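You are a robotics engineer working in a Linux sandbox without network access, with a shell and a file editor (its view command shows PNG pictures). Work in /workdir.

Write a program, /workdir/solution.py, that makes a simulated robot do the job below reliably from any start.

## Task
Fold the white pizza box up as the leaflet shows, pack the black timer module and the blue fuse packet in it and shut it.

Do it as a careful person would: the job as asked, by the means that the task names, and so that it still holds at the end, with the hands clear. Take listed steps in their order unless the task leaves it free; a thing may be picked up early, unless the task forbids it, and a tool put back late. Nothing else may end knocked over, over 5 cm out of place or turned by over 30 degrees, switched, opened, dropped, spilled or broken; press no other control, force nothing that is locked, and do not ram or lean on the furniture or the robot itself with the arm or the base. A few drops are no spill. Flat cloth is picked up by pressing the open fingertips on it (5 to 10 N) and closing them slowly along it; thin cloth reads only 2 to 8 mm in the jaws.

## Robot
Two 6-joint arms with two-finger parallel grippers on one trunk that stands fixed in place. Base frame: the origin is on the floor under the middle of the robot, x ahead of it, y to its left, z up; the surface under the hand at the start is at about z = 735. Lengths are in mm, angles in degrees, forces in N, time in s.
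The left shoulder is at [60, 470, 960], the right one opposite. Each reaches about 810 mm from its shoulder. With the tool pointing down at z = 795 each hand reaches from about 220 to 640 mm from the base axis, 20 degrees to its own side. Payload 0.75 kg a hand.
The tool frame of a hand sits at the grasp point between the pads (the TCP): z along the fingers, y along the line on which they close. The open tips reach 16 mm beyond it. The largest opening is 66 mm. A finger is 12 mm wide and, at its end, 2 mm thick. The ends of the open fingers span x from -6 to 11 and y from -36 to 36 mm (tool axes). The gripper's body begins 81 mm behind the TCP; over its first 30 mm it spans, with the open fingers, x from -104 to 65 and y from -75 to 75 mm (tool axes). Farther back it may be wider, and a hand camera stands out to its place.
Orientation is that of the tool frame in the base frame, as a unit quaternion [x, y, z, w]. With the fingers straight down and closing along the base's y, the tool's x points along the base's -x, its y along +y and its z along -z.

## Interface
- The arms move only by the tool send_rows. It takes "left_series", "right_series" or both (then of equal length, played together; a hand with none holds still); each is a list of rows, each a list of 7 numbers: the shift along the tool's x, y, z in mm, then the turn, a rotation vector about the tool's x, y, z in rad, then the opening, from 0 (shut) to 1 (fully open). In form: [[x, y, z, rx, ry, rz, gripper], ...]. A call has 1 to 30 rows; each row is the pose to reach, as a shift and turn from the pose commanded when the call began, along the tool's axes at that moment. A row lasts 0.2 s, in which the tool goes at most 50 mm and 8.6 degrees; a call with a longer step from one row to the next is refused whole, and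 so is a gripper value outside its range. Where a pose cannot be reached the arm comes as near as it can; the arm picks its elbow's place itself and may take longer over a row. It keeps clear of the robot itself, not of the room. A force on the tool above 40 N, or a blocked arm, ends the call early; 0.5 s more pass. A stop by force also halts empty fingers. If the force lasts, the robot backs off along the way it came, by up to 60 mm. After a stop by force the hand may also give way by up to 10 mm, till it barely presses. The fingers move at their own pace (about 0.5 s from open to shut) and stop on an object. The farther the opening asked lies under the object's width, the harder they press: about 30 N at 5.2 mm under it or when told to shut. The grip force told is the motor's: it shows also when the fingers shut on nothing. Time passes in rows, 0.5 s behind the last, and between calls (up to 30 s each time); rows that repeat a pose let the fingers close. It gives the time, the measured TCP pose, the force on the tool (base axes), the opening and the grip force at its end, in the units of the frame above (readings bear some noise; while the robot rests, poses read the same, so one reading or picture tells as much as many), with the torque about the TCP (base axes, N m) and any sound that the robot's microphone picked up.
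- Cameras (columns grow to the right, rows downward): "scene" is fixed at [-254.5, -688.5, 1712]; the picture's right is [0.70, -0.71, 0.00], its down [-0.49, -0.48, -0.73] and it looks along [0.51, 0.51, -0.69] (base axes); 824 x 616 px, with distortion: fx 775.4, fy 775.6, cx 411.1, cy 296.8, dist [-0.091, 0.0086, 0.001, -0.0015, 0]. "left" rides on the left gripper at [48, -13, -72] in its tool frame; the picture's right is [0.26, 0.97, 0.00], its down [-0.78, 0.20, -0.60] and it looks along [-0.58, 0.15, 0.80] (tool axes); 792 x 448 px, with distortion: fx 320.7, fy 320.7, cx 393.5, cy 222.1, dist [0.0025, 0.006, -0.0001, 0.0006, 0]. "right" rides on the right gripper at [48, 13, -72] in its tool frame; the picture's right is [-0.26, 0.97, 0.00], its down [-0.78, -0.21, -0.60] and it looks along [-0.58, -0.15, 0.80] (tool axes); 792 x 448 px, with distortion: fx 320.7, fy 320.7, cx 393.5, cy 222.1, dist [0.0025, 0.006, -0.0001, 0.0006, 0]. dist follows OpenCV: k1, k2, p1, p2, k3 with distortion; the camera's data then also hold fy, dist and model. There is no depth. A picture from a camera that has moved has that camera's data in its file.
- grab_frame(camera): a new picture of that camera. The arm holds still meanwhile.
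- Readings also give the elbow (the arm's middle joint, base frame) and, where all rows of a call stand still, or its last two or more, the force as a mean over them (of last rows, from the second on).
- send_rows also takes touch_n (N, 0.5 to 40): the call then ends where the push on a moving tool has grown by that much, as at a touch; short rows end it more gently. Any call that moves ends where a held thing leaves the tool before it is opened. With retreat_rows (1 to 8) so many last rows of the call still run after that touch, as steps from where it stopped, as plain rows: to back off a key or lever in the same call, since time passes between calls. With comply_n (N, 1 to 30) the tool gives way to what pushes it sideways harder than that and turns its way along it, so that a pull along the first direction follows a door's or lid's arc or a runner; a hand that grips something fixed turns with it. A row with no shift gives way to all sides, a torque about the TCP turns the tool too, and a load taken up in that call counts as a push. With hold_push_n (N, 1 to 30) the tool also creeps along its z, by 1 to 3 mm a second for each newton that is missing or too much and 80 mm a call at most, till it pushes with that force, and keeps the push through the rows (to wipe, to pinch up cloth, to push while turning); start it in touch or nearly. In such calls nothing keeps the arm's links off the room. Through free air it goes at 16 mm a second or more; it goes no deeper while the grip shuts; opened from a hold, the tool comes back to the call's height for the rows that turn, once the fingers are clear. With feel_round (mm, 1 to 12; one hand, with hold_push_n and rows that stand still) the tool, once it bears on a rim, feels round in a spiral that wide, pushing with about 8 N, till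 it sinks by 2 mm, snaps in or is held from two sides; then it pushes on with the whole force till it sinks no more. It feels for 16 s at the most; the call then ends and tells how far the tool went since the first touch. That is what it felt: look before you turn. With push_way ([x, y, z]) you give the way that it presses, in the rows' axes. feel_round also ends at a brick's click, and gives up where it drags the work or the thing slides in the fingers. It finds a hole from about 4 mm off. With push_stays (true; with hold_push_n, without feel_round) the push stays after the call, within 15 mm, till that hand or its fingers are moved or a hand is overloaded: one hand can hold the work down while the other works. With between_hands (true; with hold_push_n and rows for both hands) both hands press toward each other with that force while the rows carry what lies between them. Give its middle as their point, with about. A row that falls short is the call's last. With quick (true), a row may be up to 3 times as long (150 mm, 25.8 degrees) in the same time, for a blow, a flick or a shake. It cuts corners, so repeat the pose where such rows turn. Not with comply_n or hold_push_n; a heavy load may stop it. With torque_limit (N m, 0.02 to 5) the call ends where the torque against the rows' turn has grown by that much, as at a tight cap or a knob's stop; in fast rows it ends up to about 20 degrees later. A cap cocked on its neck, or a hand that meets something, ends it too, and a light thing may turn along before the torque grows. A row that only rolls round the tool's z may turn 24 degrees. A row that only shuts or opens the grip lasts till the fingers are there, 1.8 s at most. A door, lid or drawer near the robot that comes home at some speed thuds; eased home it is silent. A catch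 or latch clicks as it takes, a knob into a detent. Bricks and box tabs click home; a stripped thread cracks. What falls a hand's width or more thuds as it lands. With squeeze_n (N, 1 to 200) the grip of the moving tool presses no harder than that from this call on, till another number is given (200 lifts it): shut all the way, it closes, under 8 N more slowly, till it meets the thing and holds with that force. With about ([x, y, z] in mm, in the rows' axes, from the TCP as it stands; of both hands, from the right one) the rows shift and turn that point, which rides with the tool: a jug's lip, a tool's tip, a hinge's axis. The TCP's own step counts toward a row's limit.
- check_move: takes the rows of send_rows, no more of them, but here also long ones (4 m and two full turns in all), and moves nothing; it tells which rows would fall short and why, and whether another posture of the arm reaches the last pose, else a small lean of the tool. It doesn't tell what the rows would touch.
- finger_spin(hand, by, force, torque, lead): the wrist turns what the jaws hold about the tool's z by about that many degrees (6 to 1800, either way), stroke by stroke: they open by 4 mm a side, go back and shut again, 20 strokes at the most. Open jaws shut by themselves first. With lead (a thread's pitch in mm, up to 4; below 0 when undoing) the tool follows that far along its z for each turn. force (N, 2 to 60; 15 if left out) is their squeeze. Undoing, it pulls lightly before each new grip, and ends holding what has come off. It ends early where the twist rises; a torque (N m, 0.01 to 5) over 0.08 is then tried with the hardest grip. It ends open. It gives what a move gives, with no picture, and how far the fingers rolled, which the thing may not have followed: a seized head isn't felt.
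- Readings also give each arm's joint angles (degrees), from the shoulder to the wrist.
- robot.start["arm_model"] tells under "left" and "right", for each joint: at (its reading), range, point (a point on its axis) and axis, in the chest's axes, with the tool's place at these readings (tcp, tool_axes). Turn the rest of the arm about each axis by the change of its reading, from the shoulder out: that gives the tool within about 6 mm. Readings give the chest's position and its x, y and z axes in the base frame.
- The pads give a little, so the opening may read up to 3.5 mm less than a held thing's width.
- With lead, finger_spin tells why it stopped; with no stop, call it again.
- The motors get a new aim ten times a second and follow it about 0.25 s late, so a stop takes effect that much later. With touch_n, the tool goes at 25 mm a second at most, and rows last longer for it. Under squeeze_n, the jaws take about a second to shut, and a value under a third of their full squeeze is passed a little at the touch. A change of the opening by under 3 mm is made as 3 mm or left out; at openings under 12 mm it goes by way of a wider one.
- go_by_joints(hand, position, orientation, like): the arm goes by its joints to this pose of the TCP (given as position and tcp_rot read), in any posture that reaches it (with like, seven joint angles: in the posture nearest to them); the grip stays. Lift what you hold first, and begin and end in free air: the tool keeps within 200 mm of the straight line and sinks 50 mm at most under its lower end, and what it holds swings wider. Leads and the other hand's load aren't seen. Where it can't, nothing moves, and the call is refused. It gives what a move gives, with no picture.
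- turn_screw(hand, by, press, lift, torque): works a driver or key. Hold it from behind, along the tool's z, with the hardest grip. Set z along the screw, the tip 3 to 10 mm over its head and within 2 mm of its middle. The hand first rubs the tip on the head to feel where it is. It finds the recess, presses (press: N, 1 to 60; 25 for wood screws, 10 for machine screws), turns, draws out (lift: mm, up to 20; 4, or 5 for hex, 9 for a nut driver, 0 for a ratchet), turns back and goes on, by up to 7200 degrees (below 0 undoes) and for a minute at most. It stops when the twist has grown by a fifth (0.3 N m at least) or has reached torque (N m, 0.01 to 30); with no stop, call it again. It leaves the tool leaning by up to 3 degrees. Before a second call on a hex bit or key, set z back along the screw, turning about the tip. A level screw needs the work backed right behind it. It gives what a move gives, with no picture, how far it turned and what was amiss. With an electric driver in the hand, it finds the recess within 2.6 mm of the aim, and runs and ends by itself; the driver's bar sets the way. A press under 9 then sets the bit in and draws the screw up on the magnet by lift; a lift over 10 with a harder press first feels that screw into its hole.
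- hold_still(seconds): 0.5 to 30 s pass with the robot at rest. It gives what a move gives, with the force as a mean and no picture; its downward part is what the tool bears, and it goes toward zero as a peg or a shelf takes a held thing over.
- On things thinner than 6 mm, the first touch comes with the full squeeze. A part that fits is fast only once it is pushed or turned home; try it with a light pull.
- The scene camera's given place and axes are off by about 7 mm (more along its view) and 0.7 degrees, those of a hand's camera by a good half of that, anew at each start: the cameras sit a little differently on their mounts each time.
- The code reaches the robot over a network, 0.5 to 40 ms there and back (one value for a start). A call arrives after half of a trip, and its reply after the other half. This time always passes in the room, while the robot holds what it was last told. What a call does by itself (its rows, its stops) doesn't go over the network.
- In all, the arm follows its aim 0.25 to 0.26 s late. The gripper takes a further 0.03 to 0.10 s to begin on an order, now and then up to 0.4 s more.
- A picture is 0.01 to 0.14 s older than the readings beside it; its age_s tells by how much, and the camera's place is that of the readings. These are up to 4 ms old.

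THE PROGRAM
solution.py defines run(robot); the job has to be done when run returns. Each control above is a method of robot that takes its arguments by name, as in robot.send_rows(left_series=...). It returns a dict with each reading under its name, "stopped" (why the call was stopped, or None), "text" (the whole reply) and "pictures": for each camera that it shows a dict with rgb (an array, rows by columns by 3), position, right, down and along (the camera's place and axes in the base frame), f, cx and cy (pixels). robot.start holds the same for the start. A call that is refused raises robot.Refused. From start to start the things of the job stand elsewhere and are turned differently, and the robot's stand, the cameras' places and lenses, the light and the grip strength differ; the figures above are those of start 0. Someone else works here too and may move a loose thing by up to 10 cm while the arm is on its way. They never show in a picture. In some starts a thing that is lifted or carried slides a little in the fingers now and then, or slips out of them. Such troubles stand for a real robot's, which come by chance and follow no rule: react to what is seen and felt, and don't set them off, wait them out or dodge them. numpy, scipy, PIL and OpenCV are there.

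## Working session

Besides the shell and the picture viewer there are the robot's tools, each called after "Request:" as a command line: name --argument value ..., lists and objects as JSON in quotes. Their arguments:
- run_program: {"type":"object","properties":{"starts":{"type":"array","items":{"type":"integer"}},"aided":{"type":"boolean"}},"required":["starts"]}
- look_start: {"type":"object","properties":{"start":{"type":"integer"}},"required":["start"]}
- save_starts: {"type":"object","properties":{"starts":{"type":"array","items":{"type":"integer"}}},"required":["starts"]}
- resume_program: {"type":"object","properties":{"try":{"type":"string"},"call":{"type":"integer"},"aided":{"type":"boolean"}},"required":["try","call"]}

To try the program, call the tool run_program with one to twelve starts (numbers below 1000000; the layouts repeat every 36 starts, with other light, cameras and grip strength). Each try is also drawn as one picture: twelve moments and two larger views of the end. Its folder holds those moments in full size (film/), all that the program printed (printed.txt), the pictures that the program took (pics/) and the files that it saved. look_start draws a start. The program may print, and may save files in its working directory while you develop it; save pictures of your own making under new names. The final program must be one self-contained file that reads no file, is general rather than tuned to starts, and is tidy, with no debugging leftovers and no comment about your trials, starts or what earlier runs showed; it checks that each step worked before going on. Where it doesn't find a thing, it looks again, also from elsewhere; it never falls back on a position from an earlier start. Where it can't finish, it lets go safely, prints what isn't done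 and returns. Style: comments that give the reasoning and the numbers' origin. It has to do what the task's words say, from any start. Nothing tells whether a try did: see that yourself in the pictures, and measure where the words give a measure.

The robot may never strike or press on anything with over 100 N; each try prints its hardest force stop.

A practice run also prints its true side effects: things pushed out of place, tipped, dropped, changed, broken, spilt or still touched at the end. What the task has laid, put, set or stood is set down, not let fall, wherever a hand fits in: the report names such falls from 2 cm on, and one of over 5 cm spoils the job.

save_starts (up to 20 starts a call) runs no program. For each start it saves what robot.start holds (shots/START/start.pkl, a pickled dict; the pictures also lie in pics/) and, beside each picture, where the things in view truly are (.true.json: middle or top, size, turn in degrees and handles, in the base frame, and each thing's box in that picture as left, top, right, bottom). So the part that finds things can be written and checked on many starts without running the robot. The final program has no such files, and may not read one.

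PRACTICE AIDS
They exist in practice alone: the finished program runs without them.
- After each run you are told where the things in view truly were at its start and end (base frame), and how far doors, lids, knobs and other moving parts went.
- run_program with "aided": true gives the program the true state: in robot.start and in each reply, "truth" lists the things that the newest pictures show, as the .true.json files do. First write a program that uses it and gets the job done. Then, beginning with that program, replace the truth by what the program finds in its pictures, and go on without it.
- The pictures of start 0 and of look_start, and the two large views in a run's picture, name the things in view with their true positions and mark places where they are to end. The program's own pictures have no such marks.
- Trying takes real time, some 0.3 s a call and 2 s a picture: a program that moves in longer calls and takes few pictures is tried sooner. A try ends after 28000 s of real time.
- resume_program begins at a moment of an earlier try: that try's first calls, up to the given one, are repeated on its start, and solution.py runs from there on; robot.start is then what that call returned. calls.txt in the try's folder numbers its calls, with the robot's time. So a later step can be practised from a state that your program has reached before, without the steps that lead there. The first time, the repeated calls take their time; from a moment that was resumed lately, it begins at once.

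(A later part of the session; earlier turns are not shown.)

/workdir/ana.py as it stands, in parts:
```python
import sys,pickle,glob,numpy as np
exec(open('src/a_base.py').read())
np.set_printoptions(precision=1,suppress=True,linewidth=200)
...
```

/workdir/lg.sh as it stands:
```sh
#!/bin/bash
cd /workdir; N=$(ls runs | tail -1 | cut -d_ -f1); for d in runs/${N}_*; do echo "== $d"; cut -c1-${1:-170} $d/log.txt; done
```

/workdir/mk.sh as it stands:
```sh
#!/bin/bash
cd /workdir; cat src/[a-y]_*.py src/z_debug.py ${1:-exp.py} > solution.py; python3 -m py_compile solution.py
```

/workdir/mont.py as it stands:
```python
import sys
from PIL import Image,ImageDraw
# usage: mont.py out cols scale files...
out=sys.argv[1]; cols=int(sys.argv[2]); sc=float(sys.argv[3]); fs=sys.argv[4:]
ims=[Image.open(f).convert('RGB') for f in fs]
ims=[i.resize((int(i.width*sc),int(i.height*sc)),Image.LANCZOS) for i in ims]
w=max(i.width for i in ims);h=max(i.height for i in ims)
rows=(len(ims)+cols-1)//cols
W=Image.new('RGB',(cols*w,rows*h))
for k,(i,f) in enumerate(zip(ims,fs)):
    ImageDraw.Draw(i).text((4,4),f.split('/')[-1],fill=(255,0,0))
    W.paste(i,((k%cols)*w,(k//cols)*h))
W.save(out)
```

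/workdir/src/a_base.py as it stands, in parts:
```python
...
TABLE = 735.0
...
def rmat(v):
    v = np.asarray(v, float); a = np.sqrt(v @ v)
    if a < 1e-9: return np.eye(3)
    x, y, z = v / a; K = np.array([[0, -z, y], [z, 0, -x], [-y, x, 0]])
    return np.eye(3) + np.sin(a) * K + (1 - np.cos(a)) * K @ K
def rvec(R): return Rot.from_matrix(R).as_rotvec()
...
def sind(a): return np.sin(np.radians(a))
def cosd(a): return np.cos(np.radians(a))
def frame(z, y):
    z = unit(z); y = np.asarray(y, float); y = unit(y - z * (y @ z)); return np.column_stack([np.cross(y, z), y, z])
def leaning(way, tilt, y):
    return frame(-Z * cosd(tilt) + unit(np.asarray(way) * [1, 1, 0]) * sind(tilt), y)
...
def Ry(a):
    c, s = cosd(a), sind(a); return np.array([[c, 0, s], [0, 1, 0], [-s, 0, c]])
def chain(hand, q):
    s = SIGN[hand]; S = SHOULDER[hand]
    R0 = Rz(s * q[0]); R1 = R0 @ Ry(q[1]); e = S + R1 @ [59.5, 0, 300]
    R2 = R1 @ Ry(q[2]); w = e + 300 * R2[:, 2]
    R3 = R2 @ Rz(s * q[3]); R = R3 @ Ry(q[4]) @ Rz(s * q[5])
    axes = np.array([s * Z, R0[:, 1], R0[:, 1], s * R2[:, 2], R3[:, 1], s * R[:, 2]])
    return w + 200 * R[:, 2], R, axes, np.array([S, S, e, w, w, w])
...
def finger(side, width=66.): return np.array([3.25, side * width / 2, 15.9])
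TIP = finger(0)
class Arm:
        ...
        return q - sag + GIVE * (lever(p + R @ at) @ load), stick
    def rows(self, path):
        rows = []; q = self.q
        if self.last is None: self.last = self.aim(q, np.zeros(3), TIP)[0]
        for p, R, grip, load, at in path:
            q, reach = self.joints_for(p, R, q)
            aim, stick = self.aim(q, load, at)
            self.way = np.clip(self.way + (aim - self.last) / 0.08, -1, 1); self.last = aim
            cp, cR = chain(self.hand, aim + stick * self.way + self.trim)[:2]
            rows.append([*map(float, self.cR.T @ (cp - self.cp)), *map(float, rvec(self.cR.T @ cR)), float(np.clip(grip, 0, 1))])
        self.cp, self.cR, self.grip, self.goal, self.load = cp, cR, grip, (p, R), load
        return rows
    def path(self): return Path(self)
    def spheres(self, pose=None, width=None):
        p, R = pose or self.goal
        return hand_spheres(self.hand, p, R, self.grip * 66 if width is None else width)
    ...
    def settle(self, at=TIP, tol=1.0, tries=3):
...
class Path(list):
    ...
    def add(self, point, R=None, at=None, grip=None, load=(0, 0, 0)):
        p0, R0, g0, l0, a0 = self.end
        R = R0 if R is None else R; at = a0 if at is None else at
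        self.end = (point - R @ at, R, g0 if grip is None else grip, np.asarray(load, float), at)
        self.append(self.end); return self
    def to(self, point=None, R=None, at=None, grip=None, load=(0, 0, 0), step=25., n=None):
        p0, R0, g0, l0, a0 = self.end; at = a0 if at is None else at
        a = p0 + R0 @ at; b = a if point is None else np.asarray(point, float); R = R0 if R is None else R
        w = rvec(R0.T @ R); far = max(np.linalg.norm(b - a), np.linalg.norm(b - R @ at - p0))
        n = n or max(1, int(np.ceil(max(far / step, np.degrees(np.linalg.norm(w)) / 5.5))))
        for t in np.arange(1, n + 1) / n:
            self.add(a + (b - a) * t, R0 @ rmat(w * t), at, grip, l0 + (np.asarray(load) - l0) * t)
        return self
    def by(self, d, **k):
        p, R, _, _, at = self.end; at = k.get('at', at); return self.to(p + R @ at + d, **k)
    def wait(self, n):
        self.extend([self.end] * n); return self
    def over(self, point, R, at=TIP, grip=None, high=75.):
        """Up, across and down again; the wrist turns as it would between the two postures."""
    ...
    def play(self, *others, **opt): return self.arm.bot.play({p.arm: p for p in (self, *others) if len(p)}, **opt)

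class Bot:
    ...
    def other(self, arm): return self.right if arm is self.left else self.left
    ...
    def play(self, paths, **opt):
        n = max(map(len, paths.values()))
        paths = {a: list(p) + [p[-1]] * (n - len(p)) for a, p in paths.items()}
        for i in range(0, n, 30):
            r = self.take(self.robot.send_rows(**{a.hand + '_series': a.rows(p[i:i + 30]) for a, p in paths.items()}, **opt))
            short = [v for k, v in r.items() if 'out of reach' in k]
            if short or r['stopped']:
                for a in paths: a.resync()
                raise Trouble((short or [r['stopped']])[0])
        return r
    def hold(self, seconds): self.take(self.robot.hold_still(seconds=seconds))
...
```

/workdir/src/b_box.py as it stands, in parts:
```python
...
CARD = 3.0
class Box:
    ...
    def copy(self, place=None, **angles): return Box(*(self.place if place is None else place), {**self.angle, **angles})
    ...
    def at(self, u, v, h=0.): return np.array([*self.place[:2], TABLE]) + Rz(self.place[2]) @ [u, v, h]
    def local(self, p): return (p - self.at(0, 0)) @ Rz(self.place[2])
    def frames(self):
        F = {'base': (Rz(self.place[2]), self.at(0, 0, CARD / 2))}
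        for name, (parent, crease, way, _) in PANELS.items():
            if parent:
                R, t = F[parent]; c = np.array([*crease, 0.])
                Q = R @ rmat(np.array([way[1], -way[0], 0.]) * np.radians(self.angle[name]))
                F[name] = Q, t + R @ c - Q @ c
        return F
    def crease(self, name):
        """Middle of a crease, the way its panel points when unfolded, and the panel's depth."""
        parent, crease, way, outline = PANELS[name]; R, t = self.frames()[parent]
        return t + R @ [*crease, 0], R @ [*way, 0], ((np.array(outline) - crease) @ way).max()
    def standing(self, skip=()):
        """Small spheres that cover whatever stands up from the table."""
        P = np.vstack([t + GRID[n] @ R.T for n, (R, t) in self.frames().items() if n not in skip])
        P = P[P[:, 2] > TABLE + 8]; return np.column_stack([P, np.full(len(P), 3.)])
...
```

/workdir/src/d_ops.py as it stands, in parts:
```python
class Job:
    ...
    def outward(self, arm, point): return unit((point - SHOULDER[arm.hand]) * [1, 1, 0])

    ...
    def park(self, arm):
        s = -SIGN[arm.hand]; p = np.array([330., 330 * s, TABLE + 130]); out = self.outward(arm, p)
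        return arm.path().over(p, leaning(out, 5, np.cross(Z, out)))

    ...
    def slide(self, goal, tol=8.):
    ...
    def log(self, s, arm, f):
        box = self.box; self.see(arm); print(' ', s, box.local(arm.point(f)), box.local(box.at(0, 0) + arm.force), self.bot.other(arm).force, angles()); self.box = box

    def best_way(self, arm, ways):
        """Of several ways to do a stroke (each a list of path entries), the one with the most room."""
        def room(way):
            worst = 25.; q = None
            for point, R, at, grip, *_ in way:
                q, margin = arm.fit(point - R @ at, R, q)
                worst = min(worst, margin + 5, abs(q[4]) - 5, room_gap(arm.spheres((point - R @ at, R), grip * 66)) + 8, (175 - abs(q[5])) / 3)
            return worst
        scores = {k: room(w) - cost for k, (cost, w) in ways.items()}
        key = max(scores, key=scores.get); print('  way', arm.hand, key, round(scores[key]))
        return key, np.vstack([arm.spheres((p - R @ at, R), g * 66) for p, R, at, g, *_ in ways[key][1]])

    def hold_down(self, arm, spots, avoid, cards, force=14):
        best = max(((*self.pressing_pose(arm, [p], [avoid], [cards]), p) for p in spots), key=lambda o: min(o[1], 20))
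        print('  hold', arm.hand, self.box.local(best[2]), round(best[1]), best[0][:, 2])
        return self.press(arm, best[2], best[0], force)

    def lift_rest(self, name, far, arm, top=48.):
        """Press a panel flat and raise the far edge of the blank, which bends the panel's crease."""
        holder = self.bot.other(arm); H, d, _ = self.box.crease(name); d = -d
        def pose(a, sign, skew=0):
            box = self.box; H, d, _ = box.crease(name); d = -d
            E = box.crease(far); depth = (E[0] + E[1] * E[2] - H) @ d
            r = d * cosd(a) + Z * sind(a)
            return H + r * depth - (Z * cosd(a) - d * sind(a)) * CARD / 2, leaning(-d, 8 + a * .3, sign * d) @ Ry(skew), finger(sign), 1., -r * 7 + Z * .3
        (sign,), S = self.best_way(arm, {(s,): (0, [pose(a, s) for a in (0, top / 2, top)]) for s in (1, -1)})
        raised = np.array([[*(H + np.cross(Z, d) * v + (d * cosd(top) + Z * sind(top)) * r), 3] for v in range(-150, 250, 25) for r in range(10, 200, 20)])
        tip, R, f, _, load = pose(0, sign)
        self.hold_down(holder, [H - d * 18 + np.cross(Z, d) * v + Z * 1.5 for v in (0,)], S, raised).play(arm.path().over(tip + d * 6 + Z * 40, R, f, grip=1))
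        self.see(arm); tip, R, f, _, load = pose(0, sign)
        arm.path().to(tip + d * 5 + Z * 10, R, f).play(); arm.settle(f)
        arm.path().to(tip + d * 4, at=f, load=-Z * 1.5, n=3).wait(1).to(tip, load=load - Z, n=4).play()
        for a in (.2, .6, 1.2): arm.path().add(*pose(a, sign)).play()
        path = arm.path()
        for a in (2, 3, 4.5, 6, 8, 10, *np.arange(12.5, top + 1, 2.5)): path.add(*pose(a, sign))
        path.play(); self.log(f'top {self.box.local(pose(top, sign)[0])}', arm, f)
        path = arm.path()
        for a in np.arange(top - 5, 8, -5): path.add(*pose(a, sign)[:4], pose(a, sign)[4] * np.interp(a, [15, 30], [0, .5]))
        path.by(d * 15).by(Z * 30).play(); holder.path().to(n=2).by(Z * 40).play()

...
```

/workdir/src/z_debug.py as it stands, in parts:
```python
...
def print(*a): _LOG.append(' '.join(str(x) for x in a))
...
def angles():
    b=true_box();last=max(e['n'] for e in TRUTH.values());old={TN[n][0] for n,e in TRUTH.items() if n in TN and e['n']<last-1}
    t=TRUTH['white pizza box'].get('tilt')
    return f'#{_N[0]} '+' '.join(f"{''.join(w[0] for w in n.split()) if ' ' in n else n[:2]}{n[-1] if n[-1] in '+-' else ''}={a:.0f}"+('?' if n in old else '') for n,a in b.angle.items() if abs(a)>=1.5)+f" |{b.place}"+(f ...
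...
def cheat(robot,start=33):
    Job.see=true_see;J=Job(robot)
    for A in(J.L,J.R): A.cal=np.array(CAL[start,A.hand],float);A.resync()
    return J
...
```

Request:
run_program --starts '[33]' --aided true

```text
start 33: the program ran to its end; ended at 58 s after 58 calls; force stops 0; side effects: ship box is still touched; ship box left side is still touched; picture: runs/026_start33/film.png
truly, at the start (base frame, mm): white pizza box middle [401.0, 39.0, 736.0], turned -3.0 degrees; black timer module middle [427.0, -329.0, 752.0], turned -172.0 degrees; white pizza box inside top [401.0, 41.0, 738.0], turned -3.0 degrees; blue fuse packet middle [416.0, -250.0, 752.0], turned -172.0 degrees; white pizza box left side middle [288.0, 46.0, 736.0], turned to 0.0 degrees (shut 90.0, open 0.0); white pizza box left back ear middle [293.0, 128.0, 736.0], turned to 0.0 degrees (shut 90.0, open 0.0); white pizza box back wall middle [405.0, 122.0, 736.0], turned to -0.0 degrees (shut 90.0, open 0.0); white pizza box front wall middle [396.0, -44.0, 736.0], turned to -0.0 degrees (shut 90.0, open 0.0); white pizza box left front ear middle [283.0, -39.0, 736.0], turned to -0.0 degrees (shut 90.0, open 0.0); white pizza box wall top middle [394.0, -69.0, 736.0], turned to -0.0 degrees (shut 90.0, open 0.0); white pizza box inner wall middle [393.0, -93.0, 736.0], turned to 0.0 degrees (shut 90.0, open 0.0); white pizza box left lid wing middle [308.0, 209.0, 736.0], turned to 0.0 degrees (shut 90.0, open 0.0); white pizza box lid middle [410.0, 200.0, 736.0], turned to -0.0 degrees (shut 90.0, open 0.0); white pizza box right side middle [514.0, 32.0, 736.0], turned to 0.0 degrees (shut 90.0, open 0.0); small goods board middle [421.0, -284.0, 739.0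], turned -172.0 degrees; white pizza box right back ear middle [518.0, 115.0, 736.0], turned to 0.0 degrees (shut 90.0, open 0.0)
truly, at the end (base frame, mm): white pizza box middle [421.0, 90.0, 736.0], turned 42.0 degrees; black timer module middle [427.0, -329.0, 752.0], turned -172.0 degrees; white pizza box inside top [420.0, 91.0, 738.0], turned 42.0 degrees; blue fuse packet middle [416.0, -250.0, 752.0], turned -172.0 degrees; white pizza box left side middle [368.0, 43.0, 744.0], turned to 160.2 degrees (shut 90.0, open 0.0); white pizza box left front ear middle [405.0, -11.0, 769.0], turned to -76.3 degrees (shut 90.0, open 0.0); white pizza box back wall middle [366.0, 152.0, 736.0], turned to 0.1 degrees (shut 90.0, open 0.0); white pizza box left back ear middle [319.0, 85.0, 766.0], turned to -76.3 degrees (shut 90.0, open 0.0); white pizza box front wall middle [477.0, 28.0, 737.0], turned to 0.3 degrees (shut 90.0, open 0.0); white pizza box right side middle [505.0, 166.0, 737.0], turned to 1.3 degrees (shut 90.0, open 0.0); white pizza box wall top middle [494.0, 10.0, 737.0], turned to 0.2 degrees (shut 90.0, open 0.0); white pizza box right back ear middle [450.0, 227.0, 737.0], turned to -0.0 degrees (shut 90.0, open 0.0); white pizza box right front ear middle [562.0, 102.0, 737.0], turned to 0.0 degrees (shut 90.0, open 0.0); white pizza box inner wall middle [510.0, -8.0, 737.0], turned to -0.0 degrees (shut 90.0, open 0.0); white pizza box lid middle [314.0, 210.0, 737.0], turned to -0.0 degrees (shut 90.0, open 0.0); white pizza box right lid wing middle [388.0, 281.0, 737.0], turned to 0.1 degrees (shut 90.0, open 0.0)
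truly, parts that move: white pizza box left side turns from 90 (shut) to 0 (open) degrees: 0 at the start, 0 to 160.2 on the way, 160.2 at the end; white pizza box left back ear turns from 90 (shut) to 0 (open) degrees: 0 at the start, -76.3 to 0.3 on the way, -76.3 at the end; white pizza box back wall turns from 90 (shut) to 0 (open) degrees: -0 at the start, -0 to 10.9 on the way, 0.1 at the end; white pizza box front wall turns from 90 (shut) to 0 (open) degrees: -0 at the start, -0 to 2.7 on the way, 0.3 at the end; white pizza box left front ear turns from 90 (shut) to 0 (open) degrees: -0 at the start, -76.3 to 0.4 on the way, -76.3 at the end; white pizza box wall top turns from 90 (shut) to 0 (open) degrees: -0 at the start, -0 to 0.2 on the way, 0.2 at the end; white pizza box inner wall turns from 90 (shut) to 0 (open) degrees: 0 at the start, 0 to 0 on the way, -0 at the end; white pizza box left lid wing turns from 90 (shut) to 0 (open) degrees: 0 at the start, 0 to 8.9 on the way, 1.4 at the end
and + '_series': a.rows(p[i:i + 30]) for a, p in paths.items()}, **opt))
                  ~~~~~~~~~~~~~~~~~~~~^^^^^^^^^^^^^^^^^^^^^^^^^^^^^^^^^^^^^^^^^^^^^^^^^^^^^^^^^^^^^^^^^^^^^^^^^^^^^^
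  File "solution.py", line 402, in g
    r=f(**kw);_tr(r)
           ~~~~~~~~~~~~^^
Refused: row 1 steps farther than a row can; nothing moved
```

```bash
cd /workdir && ./lg.sh
```

```text
== runs/026_start33
slide [ 9.3 40.9 48.4] 1 [ 60. 185.   3.] [-65. -85.   3.] 29 30
slide [-9.7 -3.3 12. ] 1 [ 60. 185.   3.] [-65. -85.   3.] 29 30
#9  |[416.   83.9  41.9]
  way left (1,) 19
  hold right [-109.5   -0.     3. ] 30 [ 0.2  0.3 -0.9]
  top [ 60.7  -0.  168.3] [ 64.6   0.4 164.8] [ 5.9 -1.7  0.3] [-2.4 -5.5 23.1] #23 fr=3 ba=11 li=2? si-=44 wi-=9 si+=12 |[396.2  65.   41.4] t44
#26 li=2? si-=14 wi-=2 |[418.1  88.9  42.2]
  way right (-1, 30) 8
  hold left [20. -0.  3.] 25 [ 0.2 -0.6 -0.8]
  under [-129.2    1.8    3.4] [-10.3  -2.7   8.8] [-4.   5.1 24. ] #36 si-=16 wi-=2 |[418.7  88.2  42.2]
  45 [-119.    -0.    20.4] [-120.     2.    18.8] [-9.7 -0.8  1.8] [-4.9  5.9 24.5] #39 si-=42 wi-=2 |[418.9  88.2  42.2]
  70 [-105.2   -0.    30.5] [-103.     1.    30.2] [-8.5 -0.5  2.5] [-5.6  4.8 23.7] #42 si-=72 wi-=2 |[419.   88.1  42.2]
  95 [-90.3   0.   32.3] [-87.9   1.   31.9] [-8.  -0.3  3.5] [-5.   4.4 24.2] #45 si-=101 |[419.1  88.1  42.2]
  120 [-77.4  -0.   28.9] [-76.1   1.1  27.3] [ 3.6  2.9 -0.1] [-4.2  4.7 22.6] #48 si-=126 |[419.1  88.   42.2]
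  145 [-67.1  -0.   20.4] [-69.8   1.1  23.1] [-5.5 -1.6  8.2] [-3.1  4.1 22.2] #51 si-=141 fe-=-12 be-=-12 |[419.1  88.2  42.2]
  168 [-61.7  -0.    9.4] [-65.4   1.9  18.5] [-13.2  -4.1  16.7] [-2.6  4.3 22.2] #54 si-=149 fe-=-36 be-=-36 |[421.1  90.1  42. ]
  flat [-62.7   1.5  14.3] [-5.7 -1.3 20.9] [-4.4  6.  22.6] #57 si-=160 fe-=-76 be-=-76 |[421.2  90.2  42. ]
Traceback (most recent call last):
  File "solution.py", line 439, in run
    try: main(_Spy(robot))
         ~~~~^^^^^^^^^^^^^
  File "solution.py", line 446, in main
    J.fold_flat('side-',J.R,[(20,0),(40,0)])
    ~~~~~~~~~~~^^^^^^^^^^^^^^^^^^^^^^^^^^^^^
  File "solution.py", line 388, in fold_flat
    path.play(); self.log(f'back {a1} {self.box.local(pose(a1, sign, skew)[0])}', arm, f); last = a1
    ~~~~~~~~~^^
  File "solution.py", line 188, in play
    def play(self, *others, **opt): return self.arm.bot.play({p.arm: p for p in (self, *others) if len(p)}, **opt)
                                           ~~~~~~~~~~~~~~~~~^^^^^^^^^^^^^^^^^^^^^^^^^^^^^^^^^^^^^^^^^^^^^^^^^^^^^^
  File "solution.py", line 201, in play
    r = self.take(self.robot.send_rows(**{a.hand + '_series': a.rows(p[i:i + 30]) for a, p in paths.items()}, **opt))
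                  ~~~~~~~~~~~~~~~~~~~~^^^^^^^^^^^^^^^^^^^^^^^^^^^^^^^^^^^^^^^^^^^^^^^^^^^^^^^^^^^^^^^^^^^^^^^^^^^^^^
  File "solution.py", line 402, in g
    r=f(**kw);_tr(r)
Refused: row 1 steps farther than a row can; nothing moved
```

```bash
cd /workdir
python3 - <<'E'
s=open('src/a_base.py').read()
s=s.replace("    def rows(self, path):\n        rows = []; q = self.q\n","    def commands(self, path):\n        out = [(self.cp, self.cR, self.grip)]; q = self.q\n")
s=s.replace("""            cp, cR = chain(self.hand, aim + stick * self.way + self.trim)[:2]
            rows.append([*map(float, self.cR.T @ (cp - self.cp)), *map(float, rvec(self.cR.T @ cR)), float(np.clip(grip, 0, 1))])
        self.cp, self.cR, self.grip, self.goal, self.load = cp, cR, grip, (p, R), load
        return rows
""","""            out.append((*chain(self.hand, aim + stick * self.way + self.trim)[:2], grip))
        self.grip, self.goal, self.load = grip, (p, R), load
        return out
    def rows(self, commands):
        rows = [[*map(float, self.cR.T @ (p - self.cp)), *map(float, rvec(self.cR.T @ R)), float(np.clip(grip, 0, 1))] for p, R, grip in commands]
        self.cp, self.cR = commands[-1][:2]
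        return rows
""")
s=s.replace("""        paths = {a: list(p) + [p[-1]] * (n - len(p)) for a, p in paths.items()}
        for i in range(0, n, 30):
""","""        coarse = {a: a.commands(list(p) + [p[-1]] * (n - len(p))) for a, p in paths.items()}; paths = {a: [] for a in paths}
        for i in range(n):
            steps = {a: (c[i + 1][0] - c[i][0], rvec(c[i][1].T @ c[i + 1][1])) for a, c in coarse.items()}
            parts = 1 + int(max(max(np.linalg.norm(d) / 46, np.linalg.norm(w) / np.radians(8)) for d, w in steps.values()))
            for a, (d, w) in steps.items():
                p, R, _ = coarse[a][i]; paths[a] += [(p + d * t, R @ rmat(w * t), coarse[a][i + 1][2]) for t in np.arange(1, parts + 1) / parts]
        for i in range(0, len(paths[a]), 30):
""")
open('src/a_base.py','w').write(s)
s=open('src/d_ops.py').read()
s=s[:s.index("    def lift_rest")]
s+='''    def scoop(self, edge, d, slope, tilt, sign, skew, under):
        """Outer finger of the open hand on a free edge's lower corner, its tip `under` mm past it."""
        R = leaning(-d, tilt, sign * d) @ Ry(skew); down = -d * sind(tilt + 5) - Z * cosd(tilt + 5)
        corner = edge - (Z * cosd(slope) - d * sind(slope)) * CARD / 2
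        return corner + down * np.clip((corner[2] - TABLE - 2 - abs(skew) / 12) / -down[2], 0, under), R, finger(sign), 1.

    SKEWS = (0, -15, 15, -30, 30)
    def lift_rest(self, name, far, arm, top=48.):
        """Press a panel flat and raise the far edge of the blank, which bends the panel's crease."""
        holder = self.bot.other(arm); flat = self.box.angle[far] < 7
        def pose(a, sign, skew):
            box = self.box.copy(**{name: 0}); H, d, _ = box.crease(name); d = -d
            G, _, depth = box.crease(far); slope = a * 1.2 + box.angle[far]; r = d * cosd(a) + Z * sind(a)
            edge = H + r * ((G - H) @ d) + (d * cosd(slope) + Z * sind(slope)) * depth
            if flat: return (*self.scoop(edge, d, slope, 8 + a * .3, sign, 0, 0), -r * 7 + Z * .3)
            return (*self.scoop(edge, d, slope, 26, sign, skew, 12 + a / 6), np.zeros(3))
        way, S = self.best_way(arm, {(s, k): (abs(k) / 5, [pose(a, s, k) for a in (0, top / 2, top)]) for s in (1, -1) for k in self.SKEWS[:1 if flat else 5]})
        H, d, _ = self.box.crease(name); d = -d; along = np.cross(Z, d)
        raised = np.array([[*(H + along * v + (d * cosd(top) + Z * sind(top)) * r), 3] for v in range(-150, 250, 25) for r in range(10, 200, 20)])
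        tip, R, f, _, load = pose(0, *way)
        self.hold_down(holder, [H - d * 20 + Z * 1.5], S, raised).play(arm.path().over(tip + d * (6 if flat else 18) + Z * 40, R, f, grip=1))
        self.see(arm); tip, R, f, _, load = pose(0, *way)
        arm.path().to(tip + (d * 5 + Z * 10 if flat else d * 16 + Z), R, f).play(); arm.settle(f)
        if flat:
            arm.path().to(tip + d * 4, at=f, load=-Z * 1.5, n=3).wait(1).to(tip, load=load - Z, n=4).play()
            for a in (.2, .6, 1.2): arm.path().add(*pose(a, *way)).play()
            path = arm.path()
        else: path = arm.path().to(tip, at=f, n=3)
        for a in (2, 3, 4.5, 6, 8, 10, *np.arange(12.5, top + 1, 2.5)): path.add(*pose(a, *way))
        path.play(); self.log(f'top {self.box.local(pose(top, *way)[0])}', arm, f)
        path = arm.path()
        for a in np.arange(top - 5, 8, -5): path.add(*pose(a, *way)[:4], pose(a, *way)[4] * np.interp(a, [15, 30], [0, .5]))
        path.by(d * 22).by(Z * 30).play(); holder.path().to(n=2).by(Z * 40).play()

    def fold(self, name, arm, spots, top=170., dwell=1., stiff=1.):
        holder = self.bot.other(arm); a0 = self.box.angle[name]
        def pose(a, sign, skew):
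            H, d, depth = self.box.crease(name)
            r, n = d * cosd(a) + Z * sind(a), Z * cosd(a) - d * sind(a)
            tip, R, f, grip = self.scoop(H + r * depth, d, a, np.interp(a, [20, 90, 172], [26, 6, 28]), sign, skew, 11)
            if a > 85: tip = H + r * (depth - 11) - n * CARD / 2
            return tip, R, f, grip, n * stiff * np.interp(a - a0, [0, 20, 160], [0, 2, 4])
        way, S = self.best_way(arm, {(s, k): (abs(k) / 5, [pose(a, s, k) for a in (a0, 60, 90, top)]) for s in (1, -1) for k in self.SKEWS})
        d = self.box.crease(name)[1]; tip, R, f, _, _ = pose(a0, *way)
        cards = np.vstack([self.box.standing(), self.box.copy(**{name: 90}).standing()])
        self.hold_down(holder, [self.box.at(*s, CARD) for s in spots], S, cards).play(arm.path().over(tip + d * 20 + Z * 30, R, f, grip=1))
        self.see(arm); a0 = self.box.angle[name]; tip, R, f, _, _ = pose(a0, *way)
        arm.path().to(tip + d * 16 + Z, R, f).play(); arm.settle(f)
        path = arm.path().to(tip, at=f, n=3)
        for a in np.linspace(a0, top, int((top - a0) / 7) + 2)[1:]: path.add(*pose(a, *way))
        path.play(); self.log(f'top {self.box.local(pose(top, *way)[0])}', arm, f)
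        for t in np.atleast_1d(dwell):
            self.bot.hold(float(t)); self.log('held', arm, f)
            path = arm.path()
            for a in np.arange(top - 10, 60, -12): path.add(*pose(a, *way)[:4])
            path.play(); self.log('free', arm, f)
            if len(np.atleast_1d(dwell)) > 1:
                path = arm.path()
                for a in np.linspace(70, top, 10): path.add(*pose(a, *way))
                path.play()
        arm.path().by(Z * 55).play(holder.path().to(n=2).by(Z * 70))
'''
open('src/d_ops.py','w').write(s)
E
cat > exp.py <<'E'
def main(robot):
    J=cheat(robot);J.edge=245
    J.slide((410,80,45));print(angles())
    J.lift_rest('side-','side+',J.L);J.see();print(angles())
    J.lift_rest('side+','side-',J.R);J.see();print(angles())
    J.fold('side-',J.R,[(20,0),(40,0)],135,[1,10,30,30,30]);J.see()
    J.fold('side+',J.L,[(-20,0),(-40,0)],135,30)
    J.park(J.L).play(J.park(J.R));J.see();print(angles())
E
./mk.sh
```

```text
(no output)
```

Request:
run_program --starts '[33]' --aided true

```text
start 33: the program ran to its end; ended at 241 s after 96 calls; force stops 0; side effects: none; picture: runs/027_start33/film.png
truly, at the start (base frame, mm): white pizza box middle [401.0, 39.0, 736.0], turned -3.0 degrees; black timer module middle [427.0, -329.0, 752.0], turned -172.0 degrees; white pizza box inside top [401.0, 41.0, 738.0], turned -3.0 degrees; blue fuse packet middle [416.0, -250.0, 752.0], turned -172.0 degrees; white pizza box left side middle [288.0, 46.0, 736.0], turned to 0.0 degrees (shut 90.0, open 0.0); white pizza box left back ear middle [293.0, 128.0, 736.0], turned to 0.0 degrees (shut 90.0, open 0.0); white pizza box back wall middle [405.0, 122.0, 736.0], turned to -0.0 degrees (shut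 90.0, open 0.0); white pizza box front wall middle [396.0, -44.0, 736.0], turned to -0.0 degrees (shut 90.0, open 0.0); white pizza box left front ear middle [283.0, -39.0, 736.0], turned to -0.0 degrees (shut 90.0, open 0.0); white pizza box wall top middle [394.0, -69.0, 736.0], turned to -0.0 degrees (shut 90.0, open 0.0); white pizza box inner wall middle [393.0, -93.0, 736.0], turned to 0.0 degrees (shut 90.0, open 0.0); white pizza box left lid wing middle [308.0, 209.0, 736.0], turned to 0.0 degrees (shut 90.0, open 0.0); white pizza box lid middle [410.0, 200.0, 736.0], turned to -0.0 degrees (shut 90.0, open 0.0); white pizza box right side middle [514.0, 32.0, 736.0], turned to 0.0 degrees (shut 90.0, open 0.0); small goods board middle [421.0, -284.0, 739.0], turned -172.0 degrees; white pizza box right back ear middle [518.0, 115.0, 736.0], turned to 0.0 degrees (shut 90.0, open 0.0)
truly, at the end (base frame, mm): white pizza box middle [426.0, 89.0, 737.0], turned 41.0 degrees; black timer module middle [427.0, -329.0, 752.0], turned -172.0 degrees; white pizza box inside top [425.0, 90.0, 738.0], turned 41.0 degrees; blue fuse packet middle [416.0, -250.0, 752.0], turned -172.0 degrees; white pizza box right lid wing middle [396.0, 280.0, 737.0], turned to 1.4 degrees (shut 90.0, open 0.0); white pizza box lid flap middle [272.0, 266.0, 737.0], turned to -0.7 degrees (shut 90.0, open 0.0); small goods board middle [421.0, -284.0, 739.0], turned -172.0 degrees; white pizza box lid middle [321.0, 210.0, 737.0], turned to 0.2 degrees (shut 90.0, open 0.0); white pizza box right back ear middle [444.0, 214.0, 758.0], turned to -1.0 degrees (shut 90.0, open 0.0); white pizza box back wall middle [372.0, 152.0, 737.0], turned to -0.0 degrees (shut 90.0, open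 0.0); white pizza box left lid wing middle [241.0, 145.0, 737.0], turned to 1.4 degrees (shut 90.0, open 0.0); white pizza box left back ear middle [300.0, 88.0, 757.0], turned to -1.4 degrees (shut 90.0, open 0.0); white pizza box right side middle [498.0, 151.0, 758.0], turned to 81.1 degrees (shut 90.0, open 0.0); yellow towel middle [609.0, -437.0, 759.0], its own corners [[627.0, -353.0, 738.0], [683.0, -443.0, 740.0], [641.0, -587.0, 748.0], [632.0, -372.0, 775.0]], 24% lying open; white pizza box left front ear middle [410.0, -39.0, 758.0], turned to -1.4 degrees (shut 90.0, open 0.0); white pizza box left side middle [354.0, 26.0, 758.0], turned to 79.7 degrees (shut 90.0, open 0.0)
truly, parts that move: white pizza box left side turns from 90 (shut) to 0 (open) degrees: 0 at the start, 0 to 135 on the way, 79.7 at the end; white pizza box left back ear turns from 90 (shut) to 0 (open) degrees: 0 at the start, -1.4 to 0.2 on the way, -1.4 at the end; white pizza box back wall turns from 90 (shut) to 0 (open) degrees: -0 at the start, -0.2 to 13.7 on the way, -0 at the end; white pizza box front wall turns from 90 (shut) to 0 (open) degrees: -0 at the start, -0 to 2.1 on the way, 0.1 at the end; white pizza box left front ear turns from 90 (shut) to 0 (open) degrees: -0 at the start, -1.4 to 0.6 on the way, -1.4 at the end; white pizza box wall top turns from 90 (shut) to 0 (open) degrees: -0 at the start, -0 to 0.2 on the way, 0.2 at the end; white pizza box inner wall turns from 90 (shut) to 0 (open) degrees: 0 at the start, 0 to 0 on the way, -0 at the end; white pizza box left lid wing turns from 90 (shut) to 0 (open) degrees: 0 at the start, 0 to 10.6 on the way, 1.4 at the end
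```

```bash
cd /workdir && ./lg.sh
```

```text
== runs/027_start33
slide [ 9.3 40.9 48.4] 1 [ 60. 185.   3.] [-65. -85.   3.] 29 30
slide [-9.7 -3.5 11.3] 1 [ 60. 185.   3.] [-65. -85.   3.] 29 30
#9  |[416.4  84.   41.9]
  way left (1, 0) 19
  hold right [-111.5   -0.     3. ] 30 [ 0.2  0.3 -0.9]
  top [ 55.2  -0.  172.8] [ 57.6  -0.8 170.8] [ 5.7 -2.7  0.2] [-2.4 -6.4 22.6] #23 ba=12 li=2? si-=46 wi-=11 si+=13 |[395.2  63.6  41.6] t47
#26 li=2? si-=14 wi-=2 |[419.  89.  42.]
  way right (-1, 30) 17
  hold left [111.5   0.    3. ] 29 [ 0.2 -0.5 -0.9]
  top [-35.2  -0.  160.6] [-39.4   4.  159.7] [-9.9 -1.1  2. ] [-6.8  4.5 23.7] #33 fr=2 ba=14 li=6 si-=35 wi-=2 si+=46 wi+=10 |[446.9 112.8  38.4] t47
#36 si-=20 si+=15 |[423.2  88.5  41.6]
  way right (-1, 15) 11
  hold left [20. -0.  3.] 24 [-0.2 -0.6 -0.8]
  top [-70.1   0.   25. ] [-70.3   1.6  25.6] [2.4 1.2 1.9] [-3.5  5.9 22.8] #43 si-=135 si+=15 |[423.2  88.4  41.6]
  held [-70.1   1.5  26.1] [2.5 1.4 0.4] [-4.6  6.5 24.1] #46 si-=135 si+=15 |[423.4  88.4  41.6]
  free [-107.2    0.    29.7] [ 5.6  1.6 -1.5] [-4.1  6.5 23.2] #49 si-=73 si+=15 |[423.4  88.3  41.6]
  held [-69.3  -0.3  27.7] [2.4 0.8 0.3] [-3.6  5.3 22.8] #53 si-=134 si+=15 |[423.7  88.2  41.5]
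  free [-108.5    0.2   28. ] [ 5.3  0.9 -2. ] [-3.4  4.7 23.3] #56 si-=79 si+=15 |[423.7  88.1  41.5]
  held [-69.3  -1.1  28.4] [-0.5 -0.7  0. ] [-1.7  3.5 22.1] #60 si-=133 si+=15 |[424.4  87.8  41.4]
  free [-106.1   -0.8   28.8] [ 5.3  0.8 -2.3] [-1.8  4.4 21.9] #63 si-=80 si+=15 |[424.4  87.7  41.4]
  held [-69.7  -1.   28.5] [-0.3 -0.3  0.7] [-1.9  3.3 20.9] #67 si-=132 si+=15 |[424.7  87.6  41.3]
  free [-106.2   -0.1   29.2] [ 5.3  1.3 -0.9] [-1.5  3.1 21.9] #70 si-=80 si+=15 |[424.6  87.6  41.3]
  held [-69.7  -0.8  28.4] [-0.2  1.5 -0.5] [-1.6  2.3 21.6] #74 si-=132 si+=15 |[425.   87.5  41.2]
  free [-106.7   -0.8   29.3] [ 5.2  1.2 -1.5] [-0.5  2.9 20.8] #77 si-=80 si+=15 |[425.   87.5  41.2]
  way left (1, -15) 19
  hold right [-40.  -0.   3.] 14 [ 0.3  0.4 -0.9]
  top [70.1 -0.  25. ] [70.3 -1.  26.2] [1.9 5.6 5.6] [-3.5 -6.3 21.8] #87 si-=80 si+=135 |[425.5  87.7  41.3]
  held [70.5 -1.3 25.8] [1.2 1.6 4.6] [-2.8 -3.5 21.9] #90 si-=80 si+=136 fe+=-4 be+=-4 |[425.9  87.9  41. ]
  free [110.3   0.6  29.4] [-1.9  3.8  0.6] [-2.5 -4.4 21.1] #93 si-=80 si+=81 |[425.9  88.1  41. ]
#96 si-=80 si+=81 |[426.3  88.8  41. ]
```

```bash
cd /workdir
python3 - <<'E'
s=open('src/d_ops.py').read()
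a=s.index("        for t in np.atleast_1d(dwell):")
s=s[:a]+'''        self.bot.hold(dwell); path = arm.path()
        for a in np.arange(top - 10, .6 * top - 12, -10): path.add(*pose(a, *way)[:4])
        path.by(Z * 55).play(holder.path().wait(len(path) - 2).to(n=2).by(Z * 70))

    def fold_ear(self, name, arm, top=162., dwell=.5):
        holder = self.bot.other(arm); s = 1 if name[-1] == '+' else -1; e = -1 if 'front' in name else 1
        def pose(a, sign, skew, tilt, back=0.):
            box = self.box; Q, t = box.copy(**{name: a}).frames()[name]; out = box.U * s
            R = leaning(-out, tilt, -sign * out) @ Ry(skew); n = Q[:, 2]; reach = np.interp(a, [90, 160], [32, 28])
            tip = t + Q @ [s * 119, e * (58.2 + reach), -CARD / 2 - back] - n * (lead(R, sign, n, 13) @ n)
            width = np.interp(a, [90, 130, top], [48, 33, 3 + 37 * sind(top)])
            return tip, R, finger(sign, width), width / 66, n * np.interp(a, [0, 40, 110, 140], [0, 1.5, 2, 0])
        way, S = self.best_way(arm, {(g, k, t): (abs(k) / 5 + abs(t) / 3, [pose(a, g, k, t) for a in (0, 90, top)]) for g in (1, -1) for k in self.SKEWS for t in (0, -10, 10)})
        tip, R, f, grip, _ = pose(0, *way, 9)
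        self.hold_down(holder, [self.box.at(-s * u, v, CARD) for u in (20, 45) for v in (0, -e * 25)], S, self.box.standing(), 12).play(arm.path().over(tip + Z * 35, R, f, grip))
        self.see(arm); a0 = self.box.angle[name]; tip = pose(a0, *way, 9)[0]
        path = arm.path().to(tip, R, f)
        for a in np.linspace(a0, top, int((top - a0) / 9) + 2): path.add(*pose(a, *way))
        path.wait(2).play(); self.log(f'top {self.box.local(pose(top, *way)[0])} {arm.width}', arm, pose(top, *way)[2])
        path = arm.path()
        for a in np.arange(top - 15, 65, -15): path.add(*pose(a, *way)[:4])
        path.by(Z * 55).play(holder.path().wait(len(path) - 2).to(n=2).by(Z * 70))

def lead(R, side, n, depth):
    """The corner of a finger's last `depth` mm that sticks out farthest along n, from the tip's inner edge."""
    c = np.array([[x + k * d, side * (y + m * d), -d] for d in (0, depth) for x, k in ((-5, -.34), (5, .22)) for y, m in ((0, .09), (1.5, .39))]) @ R.T
    return c[np.argmax(c @ n)]
'''
open('src/d_ops.py','w').write(s)
E
cat > exp.py <<'E'
def main(robot):
    J=cheat(robot);J.edge=245
    J.slide((410,80,45));print(angles())
    J.lift_rest('side-','side+',J.L);J.see();print(angles())
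    J.lift_rest('side+','side-',J.R);J.see();print(angles())
    J.fold('side-',J.R,[(20,0),(40,0)],140,10);J.see()
    J.fold('side+',J.L,[(-20,0),(-40,0)],140,10);J.see();print(angles())
    for n,a in(('front ear+',J.L),('front ear-',J.R),('back ear-',J.R),('back ear+',J.L)):
        J.fold_ear(n,a);J.see();print(angles())
    J.park(J.L).play(J.park(J.R));J.see();print(angles())
E
./mk.sh
```

```text
(no output)
```

Request:
run_program --starts '[33]' --aided true

```text
start 33: the program ran to its end; ended at 165 s after 96 calls; force stops 0; side effects: none; picture: runs/028_start33/film.png
truly, at the start (base frame, mm): white pizza box middle [401.0, 39.0, 736.0], turned -3.0 degrees; black timer module middle [427.0, -329.0, 752.0], turned -172.0 degrees; white pizza box inside top [401.0, 41.0, 738.0], turned -3.0 degrees; blue fuse packet middle [416.0, -250.0, 752.0], turned -172.0 degrees; white pizza box left side middle [288.0, 46.0, 736.0], turned to 0.0 degrees (shut 90.0, open 0.0); white pizza box left back ear middle [293.0, 128.0, 736.0], turned to 0.0 degrees (shut 90.0, open 0.0); white pizza box back wall middle [405.0, 122.0, 736.0], turned to -0.0 degrees (shut 90.0, open 0.0); white pizza box front wall middle [396.0, -44.0, 736.0], turned to -0.0 degrees (shut 90.0, open 0.0); white pizza box left front ear middle [283.0, -39.0, 736.0], turned to -0.0 degrees (shut 90.0, open 0.0); white pizza box wall top middle [394.0, -69.0, 736.0], turned to -0.0 degrees (shut 90.0, open 0.0); white pizza box inner wall middle [393.0, -93.0, 736.0], turned to 0.0 degrees (shut 90.0, open 0.0); white pizza box left lid wing middle [308.0, 209.0, 736.0], turned to 0.0 degrees (shut 90.0, open 0.0); white pizza box lid middle [410.0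, 200.0, 736.0], turned to -0.0 degrees (shut 90.0, open 0.0); white pizza box right side middle [514.0, 32.0, 736.0], turned to 0.0 degrees (shut 90.0, open 0.0); small goods board middle [421.0, -284.0, 739.0], turned -172.0 degrees; white pizza box right back ear middle [518.0, 115.0, 736.0], turned to 0.0 degrees (shut 90.0, open 0.0)
truly, at the end (base frame, mm): white pizza box middle [429.0, 91.0, 737.0], turned 44.0 degrees; black timer module middle [427.0, -329.0, 752.0], turned -172.0 degrees; white pizza box inside top [428.0, 92.0, 738.0], turned 44.0 degrees; blue fuse packet middle [416.0, -250.0, 752.0], turned -172.0 degrees; white pizza box right lid wing middle [389.0, 280.0, 737.0], turned to 1.4 degrees (shut 90.0, open 0.0); white pizza box lid flap middle [265.0, 259.0, 737.0], turned to -0.0 degrees (shut 90.0, open 0.0); small goods board middle [421.0, -284.0, 739.0], turned -172.0 degrees; white pizza box lid middle [317.0, 206.0, 737.0], turned to 0.0 degrees (shut 90.0, open 0.0); white pizza box right back ear middle [439.0, 216.0, 758.0], turned to 0.6 degrees (shut 90.0, open 0.0); white pizza box back wall middle [371.0, 150.0, 737.0], turned to -0.0 degrees (shut 90.0, open 0.0); white pizza box left lid wing middle [241.0, 137.0, 737.0], turned to 1.4 degrees (shut 90.0, open 0.0); white pizza box right side middle [497.0, 157.0, 758.0], turned to 81.4 degrees (shut 90.0, open 0.0); white pizza box left back ear middle [303.0, 83.0, 758.0], turned to -1.1 degrees (shut 90.0, open 0.0); yellow towel middle [609.0, -437.0, 759.0], its own corners [[627.0, -353.0, 738.0], [683.0, -443.0, 740.0], [641.0, -587.0, 748.0], [632.0, -372.0, 775.0]], 24% lying open; white pizza box left side middle [361.0, 25.0, 758.0], turned to 80.7 degrees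 (shut 90.0, open 0.0); white pizza box left front ear middle [420.0, -37.0, 758.0], turned to -1.1 degrees (shut 90.0, open 0.0)
truly, parts that move: white pizza box left side turns from 90 (shut) to 0 (open) degrees: 0 at the start, 0 to 136.4 on the way, 80.7 at the end; white pizza box left back ear turns from 90 (shut) to 0 (open) degrees: 0 at the start, -5.2 to 1.5 on the way, -1.1 at the end; white pizza box back wall turns from 90 (shut) to 0 (open) degrees: -0 at the start, -0 to 13.8 on the way, -0 at the end; white pizza box front wall turns from 90 (shut) to 0 (open) degrees: -0 at the start, -0 to 2.3 on the way, 0.9 at the end; white pizza box left front ear turns from 90 (shut) to 0 (open) degrees: -0 at the start, -5.2 to 0.8 on the way, -1.1 at the end; white pizza box wall top turns from 90 (shut) to 0 (open) degrees: -0 at the start, -0.2 to 0.4 on the way, -0.1 at the end; white pizza box inner wall turns from 90 (shut) to 0 (open) degrees: 0 at the start, 0 to 1.2 on the way, 0.4 at the end; white pizza box left lid wing turns from 90 (shut) to 0 (open) degrees: 0 at the start, 0 to 10 on the way, 1.4 at the end
```

```bash
cd /workdir && ./lg.sh | tail -n +12
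```

```text
#36 si-=20 si+=15 wi+=2 |[423.7  87.9  41.9]
  way right (-1, 15) 11
  hold left [20. -0.  3.] 24 [-0.2 -0.6 -0.8]
  top [-68.1  -0.   23.1] [-69.7  -0.1  25. ] [1.  1.1 4. ] [-4.   5.6 21.7] #46 si-=136 fe-=-3 be-=-3 si+=15 |[423.8  87.7  41.9]
  way left (1, -15) 20
  hold right [-40.  -0.   3.] 14 [ 0.3  0.4 -0.9]
  top [68.1 -0.  23.1] [70.1 -0.1 25.6] [1.7 4.4 7.4] [-3.5 -4.9 23.4] #59 si-=78 si+=136 fe+=-3 be+=-3 |[424.7  87.8  41.8]
#62 si-=78 si+=81 |[425.2  88.2  41.7]
  way left (-1, -30, 0) 11
  hold right [-45.   0.   3.] 17 [ 0.3  0.4 -0.9]
  top [ 83.8 -32.6  30.5] 13.7 [ 89.8 -38.   40.6] [ 2.3 -5.5  0.8] [-4.1 -5.7 20.2] #68 si-=78 si+=103 fe+=8 |[424.6  91.6  42.8]
#70 si-=78 si+=81 |[425.   91.6  42.6]
  way right (-1, 0, 10) 20
  hold left [20.  0.  3.] 26 [ 0.2 -0.2 -0.9]
  top [-85.8 -32.5  30.8] 14.2 [-85.1 -32.3  31.6] [ 6.1  1.  -2.1] [-3.2  4.6 22.7] #76 si-=81 si+=81 |[425.4  91.3  42.7]
#78 si-=81 si+=81 |[426.   90.8  42.6]
  way right (1, 15, 10) 12
  hold left [20. -0.  3.] 23 [-0.3 -0.4 -0.9]
  top [-83.2  32.9  30.7] 14.4 [-86.1  40.1  31.5] [ 4.7  2.3 -1.5] [-0.6  0.6 16.9] #84 si-=109 be-=2 si+=81 |[428.3  89.2  44.3]
#86 si-=81 si+=81 |[428.2  89.7  44.1]
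  way left (-1, 0, 0) 25
  hold right [-20. -25.   3.] 21 [ 0.3  0.4 -0.9]
  top [84.2 32.5 30.4] 13.9 [86.6 33.6 30.8] [0.2 5.8 1. ] [-5.1 -6.5 20.4] #92 si-=81 si+=108 |[428.7  89.9  44.1]
#94 si-=81 si+=81 |[429.2  90.7  44.2]
#96 si-=81 si+=81 |[429.1  90.7  44.2]
```

```bash
cd /workdir && ls runs/028_start33/pics | sed -n '24,50p' | tr '\n' ' '; ls runs/028_start33/film; python3 mont.py tmp/m.png 2 0.8 $(ls runs/028_start33/pics/*_right.png | tail -4)
```

```text
032_right.png 033_scene.json 033_scene.png 037_right.json 037_right.png 038_scene.json 038_scene.png 041_scene.json 041_scene.png 044_right.json 044_right.png 045_scene.json 045_scene.png 052_right.json 052_right.png 053_scene.json 053_scene.png 057_scene.json 057_scene.png 059_left.json 059_left.png 060_scene.json 060_scene.png 067_left.json 067_left.png 068_scene.json 068_scene.png 00_0s.png
01_18s.png
02_27s.png
03_43s.png
04_53s.png
05_66s.png
06_85s.png
07_107s.png
08_119s.png
09_140s.png
10_153s.png
11_165s.png
```

View /workdir/tmp/m.png

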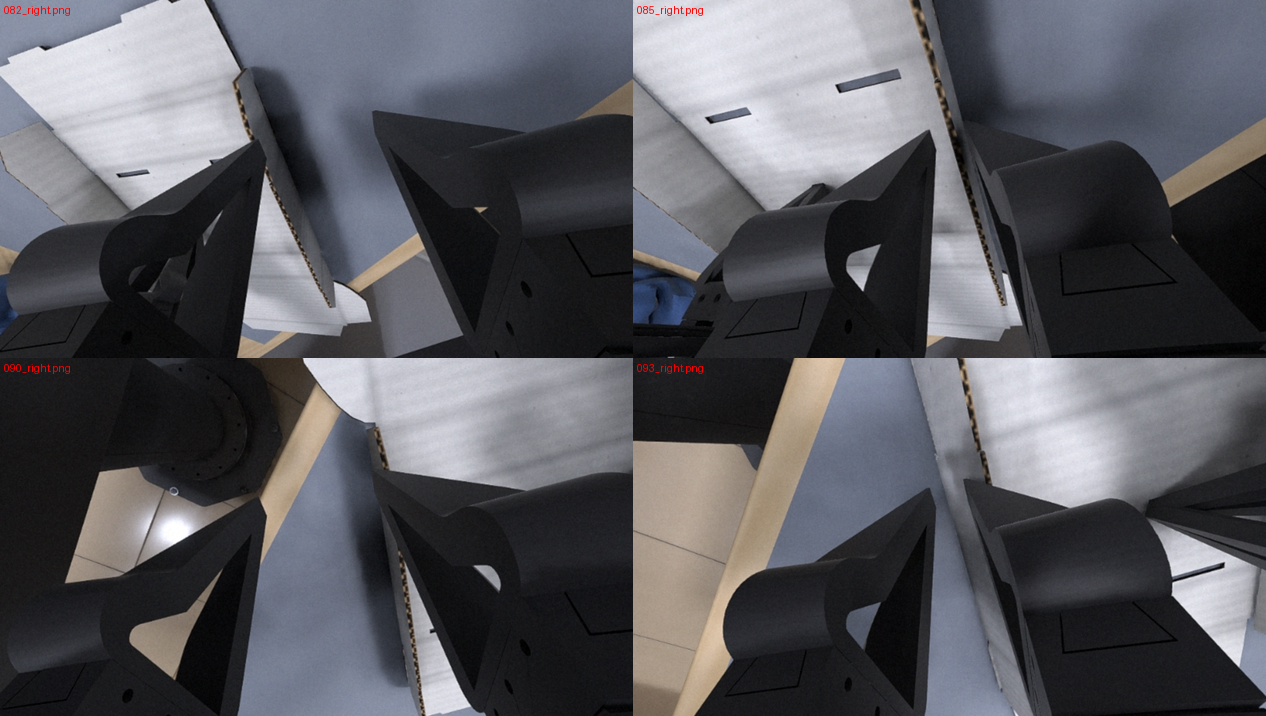

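```bash
cd /workdir
python3 - <<'E'
s=open('src/d_ops.py').read()
a=s.index("    def fold_ear")
s=s[:a]+'''    def fold_ear(self, name, top=146., dwell=8.):
        s = 1 if name[-1] == '+' else -1; e = -1 if 'front' in name else 1
        def pose(a, arm, sign, lean, width=0.):
            Q, t = self.box.copy(**{name: a}).frames()[name]; point = t + Q @ [s * 117, e * 94, 0]; n = Q[:, 2]
            z = -s * Q[:, 0] + self.outward(arm, point) * np.tan(np.radians(lean))
            return point, frame(z - n * (n @ z), n * sign), TIP, width / 66
        best = [(*self.best_way(arm, {(g, k): (k / 4, [pose(a, arm, g, k) for a in np.linspace(0, top, 7)]) for g in (1, -1) for k in (0, 15, 28)}, True), arm) for arm in (self.L, self.R)]
        way, S, _, arm = max(best, key=lambda b: b[2]); way = (arm, *way); holder = self.bot.other(arm)
        tip, R, f, grip = pose(0, *way, 26)
        self.hold_down(holder, [self.box.at(-s * u, v, CARD) for u in (20, 45) for v in (0, -e * 25, e * 25)], S, self.box.standing(), 12).play(arm.path().over(tip + Z * 35, R, f, grip))
        self.see(arm); a0 = self.box.angle[name]
        arm.path().to(*pose(a0, *way, 26), n=4).play(); arm.settle()
        arm.path().add(*pose(a0, *way)).wait(2).play(squeeze_n=18); path = arm.path()
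        for a in np.linspace(a0, top, int((top - a0) / 7) + 2): path.add(*pose(a, *way))
        path.play(); self.bot.hold(dwell); self.log(f'top {self.box.local(pose(top, *way)[0])} {arm.width}', arm, TIP)
        path = arm.path()
        for a in np.linspace(top, .58 * top, 9): path.add(*pose(a, *way))
        path.add(*pose(a, *way, 20)).wait(2).by(Z * 55).play(holder.path().wait(len(path) - 2).to(n=2).by(Z * 70))
'''
s=s.replace("def best_way(self, arm, ways):","def best_way(self, arm, ways, score=False):")
s=s.replace("        return key, np.vstack([arm.spheres((p - R @ at, R), g * 66) for p, R, at, g, *_ in ways[key][1]])","        return (key, np.vstack([arm.spheres((p - R @ at, R), g * 66) for p, R, at, g, *_ in ways[key][1]]), scores[key])[:2 + score]")
open('src/d_ops.py','w').write(s)
E
sed -i 's/(410,80,45)/(410,115,47)/; s/for n,a in.*/for n in ("front ear+","front ear-","back ear-","back ear+"):/; s/J.fold_ear(n,a)/J.fold_ear(n)/' exp.py; ./mk.sh
```

```text
(no output)
```

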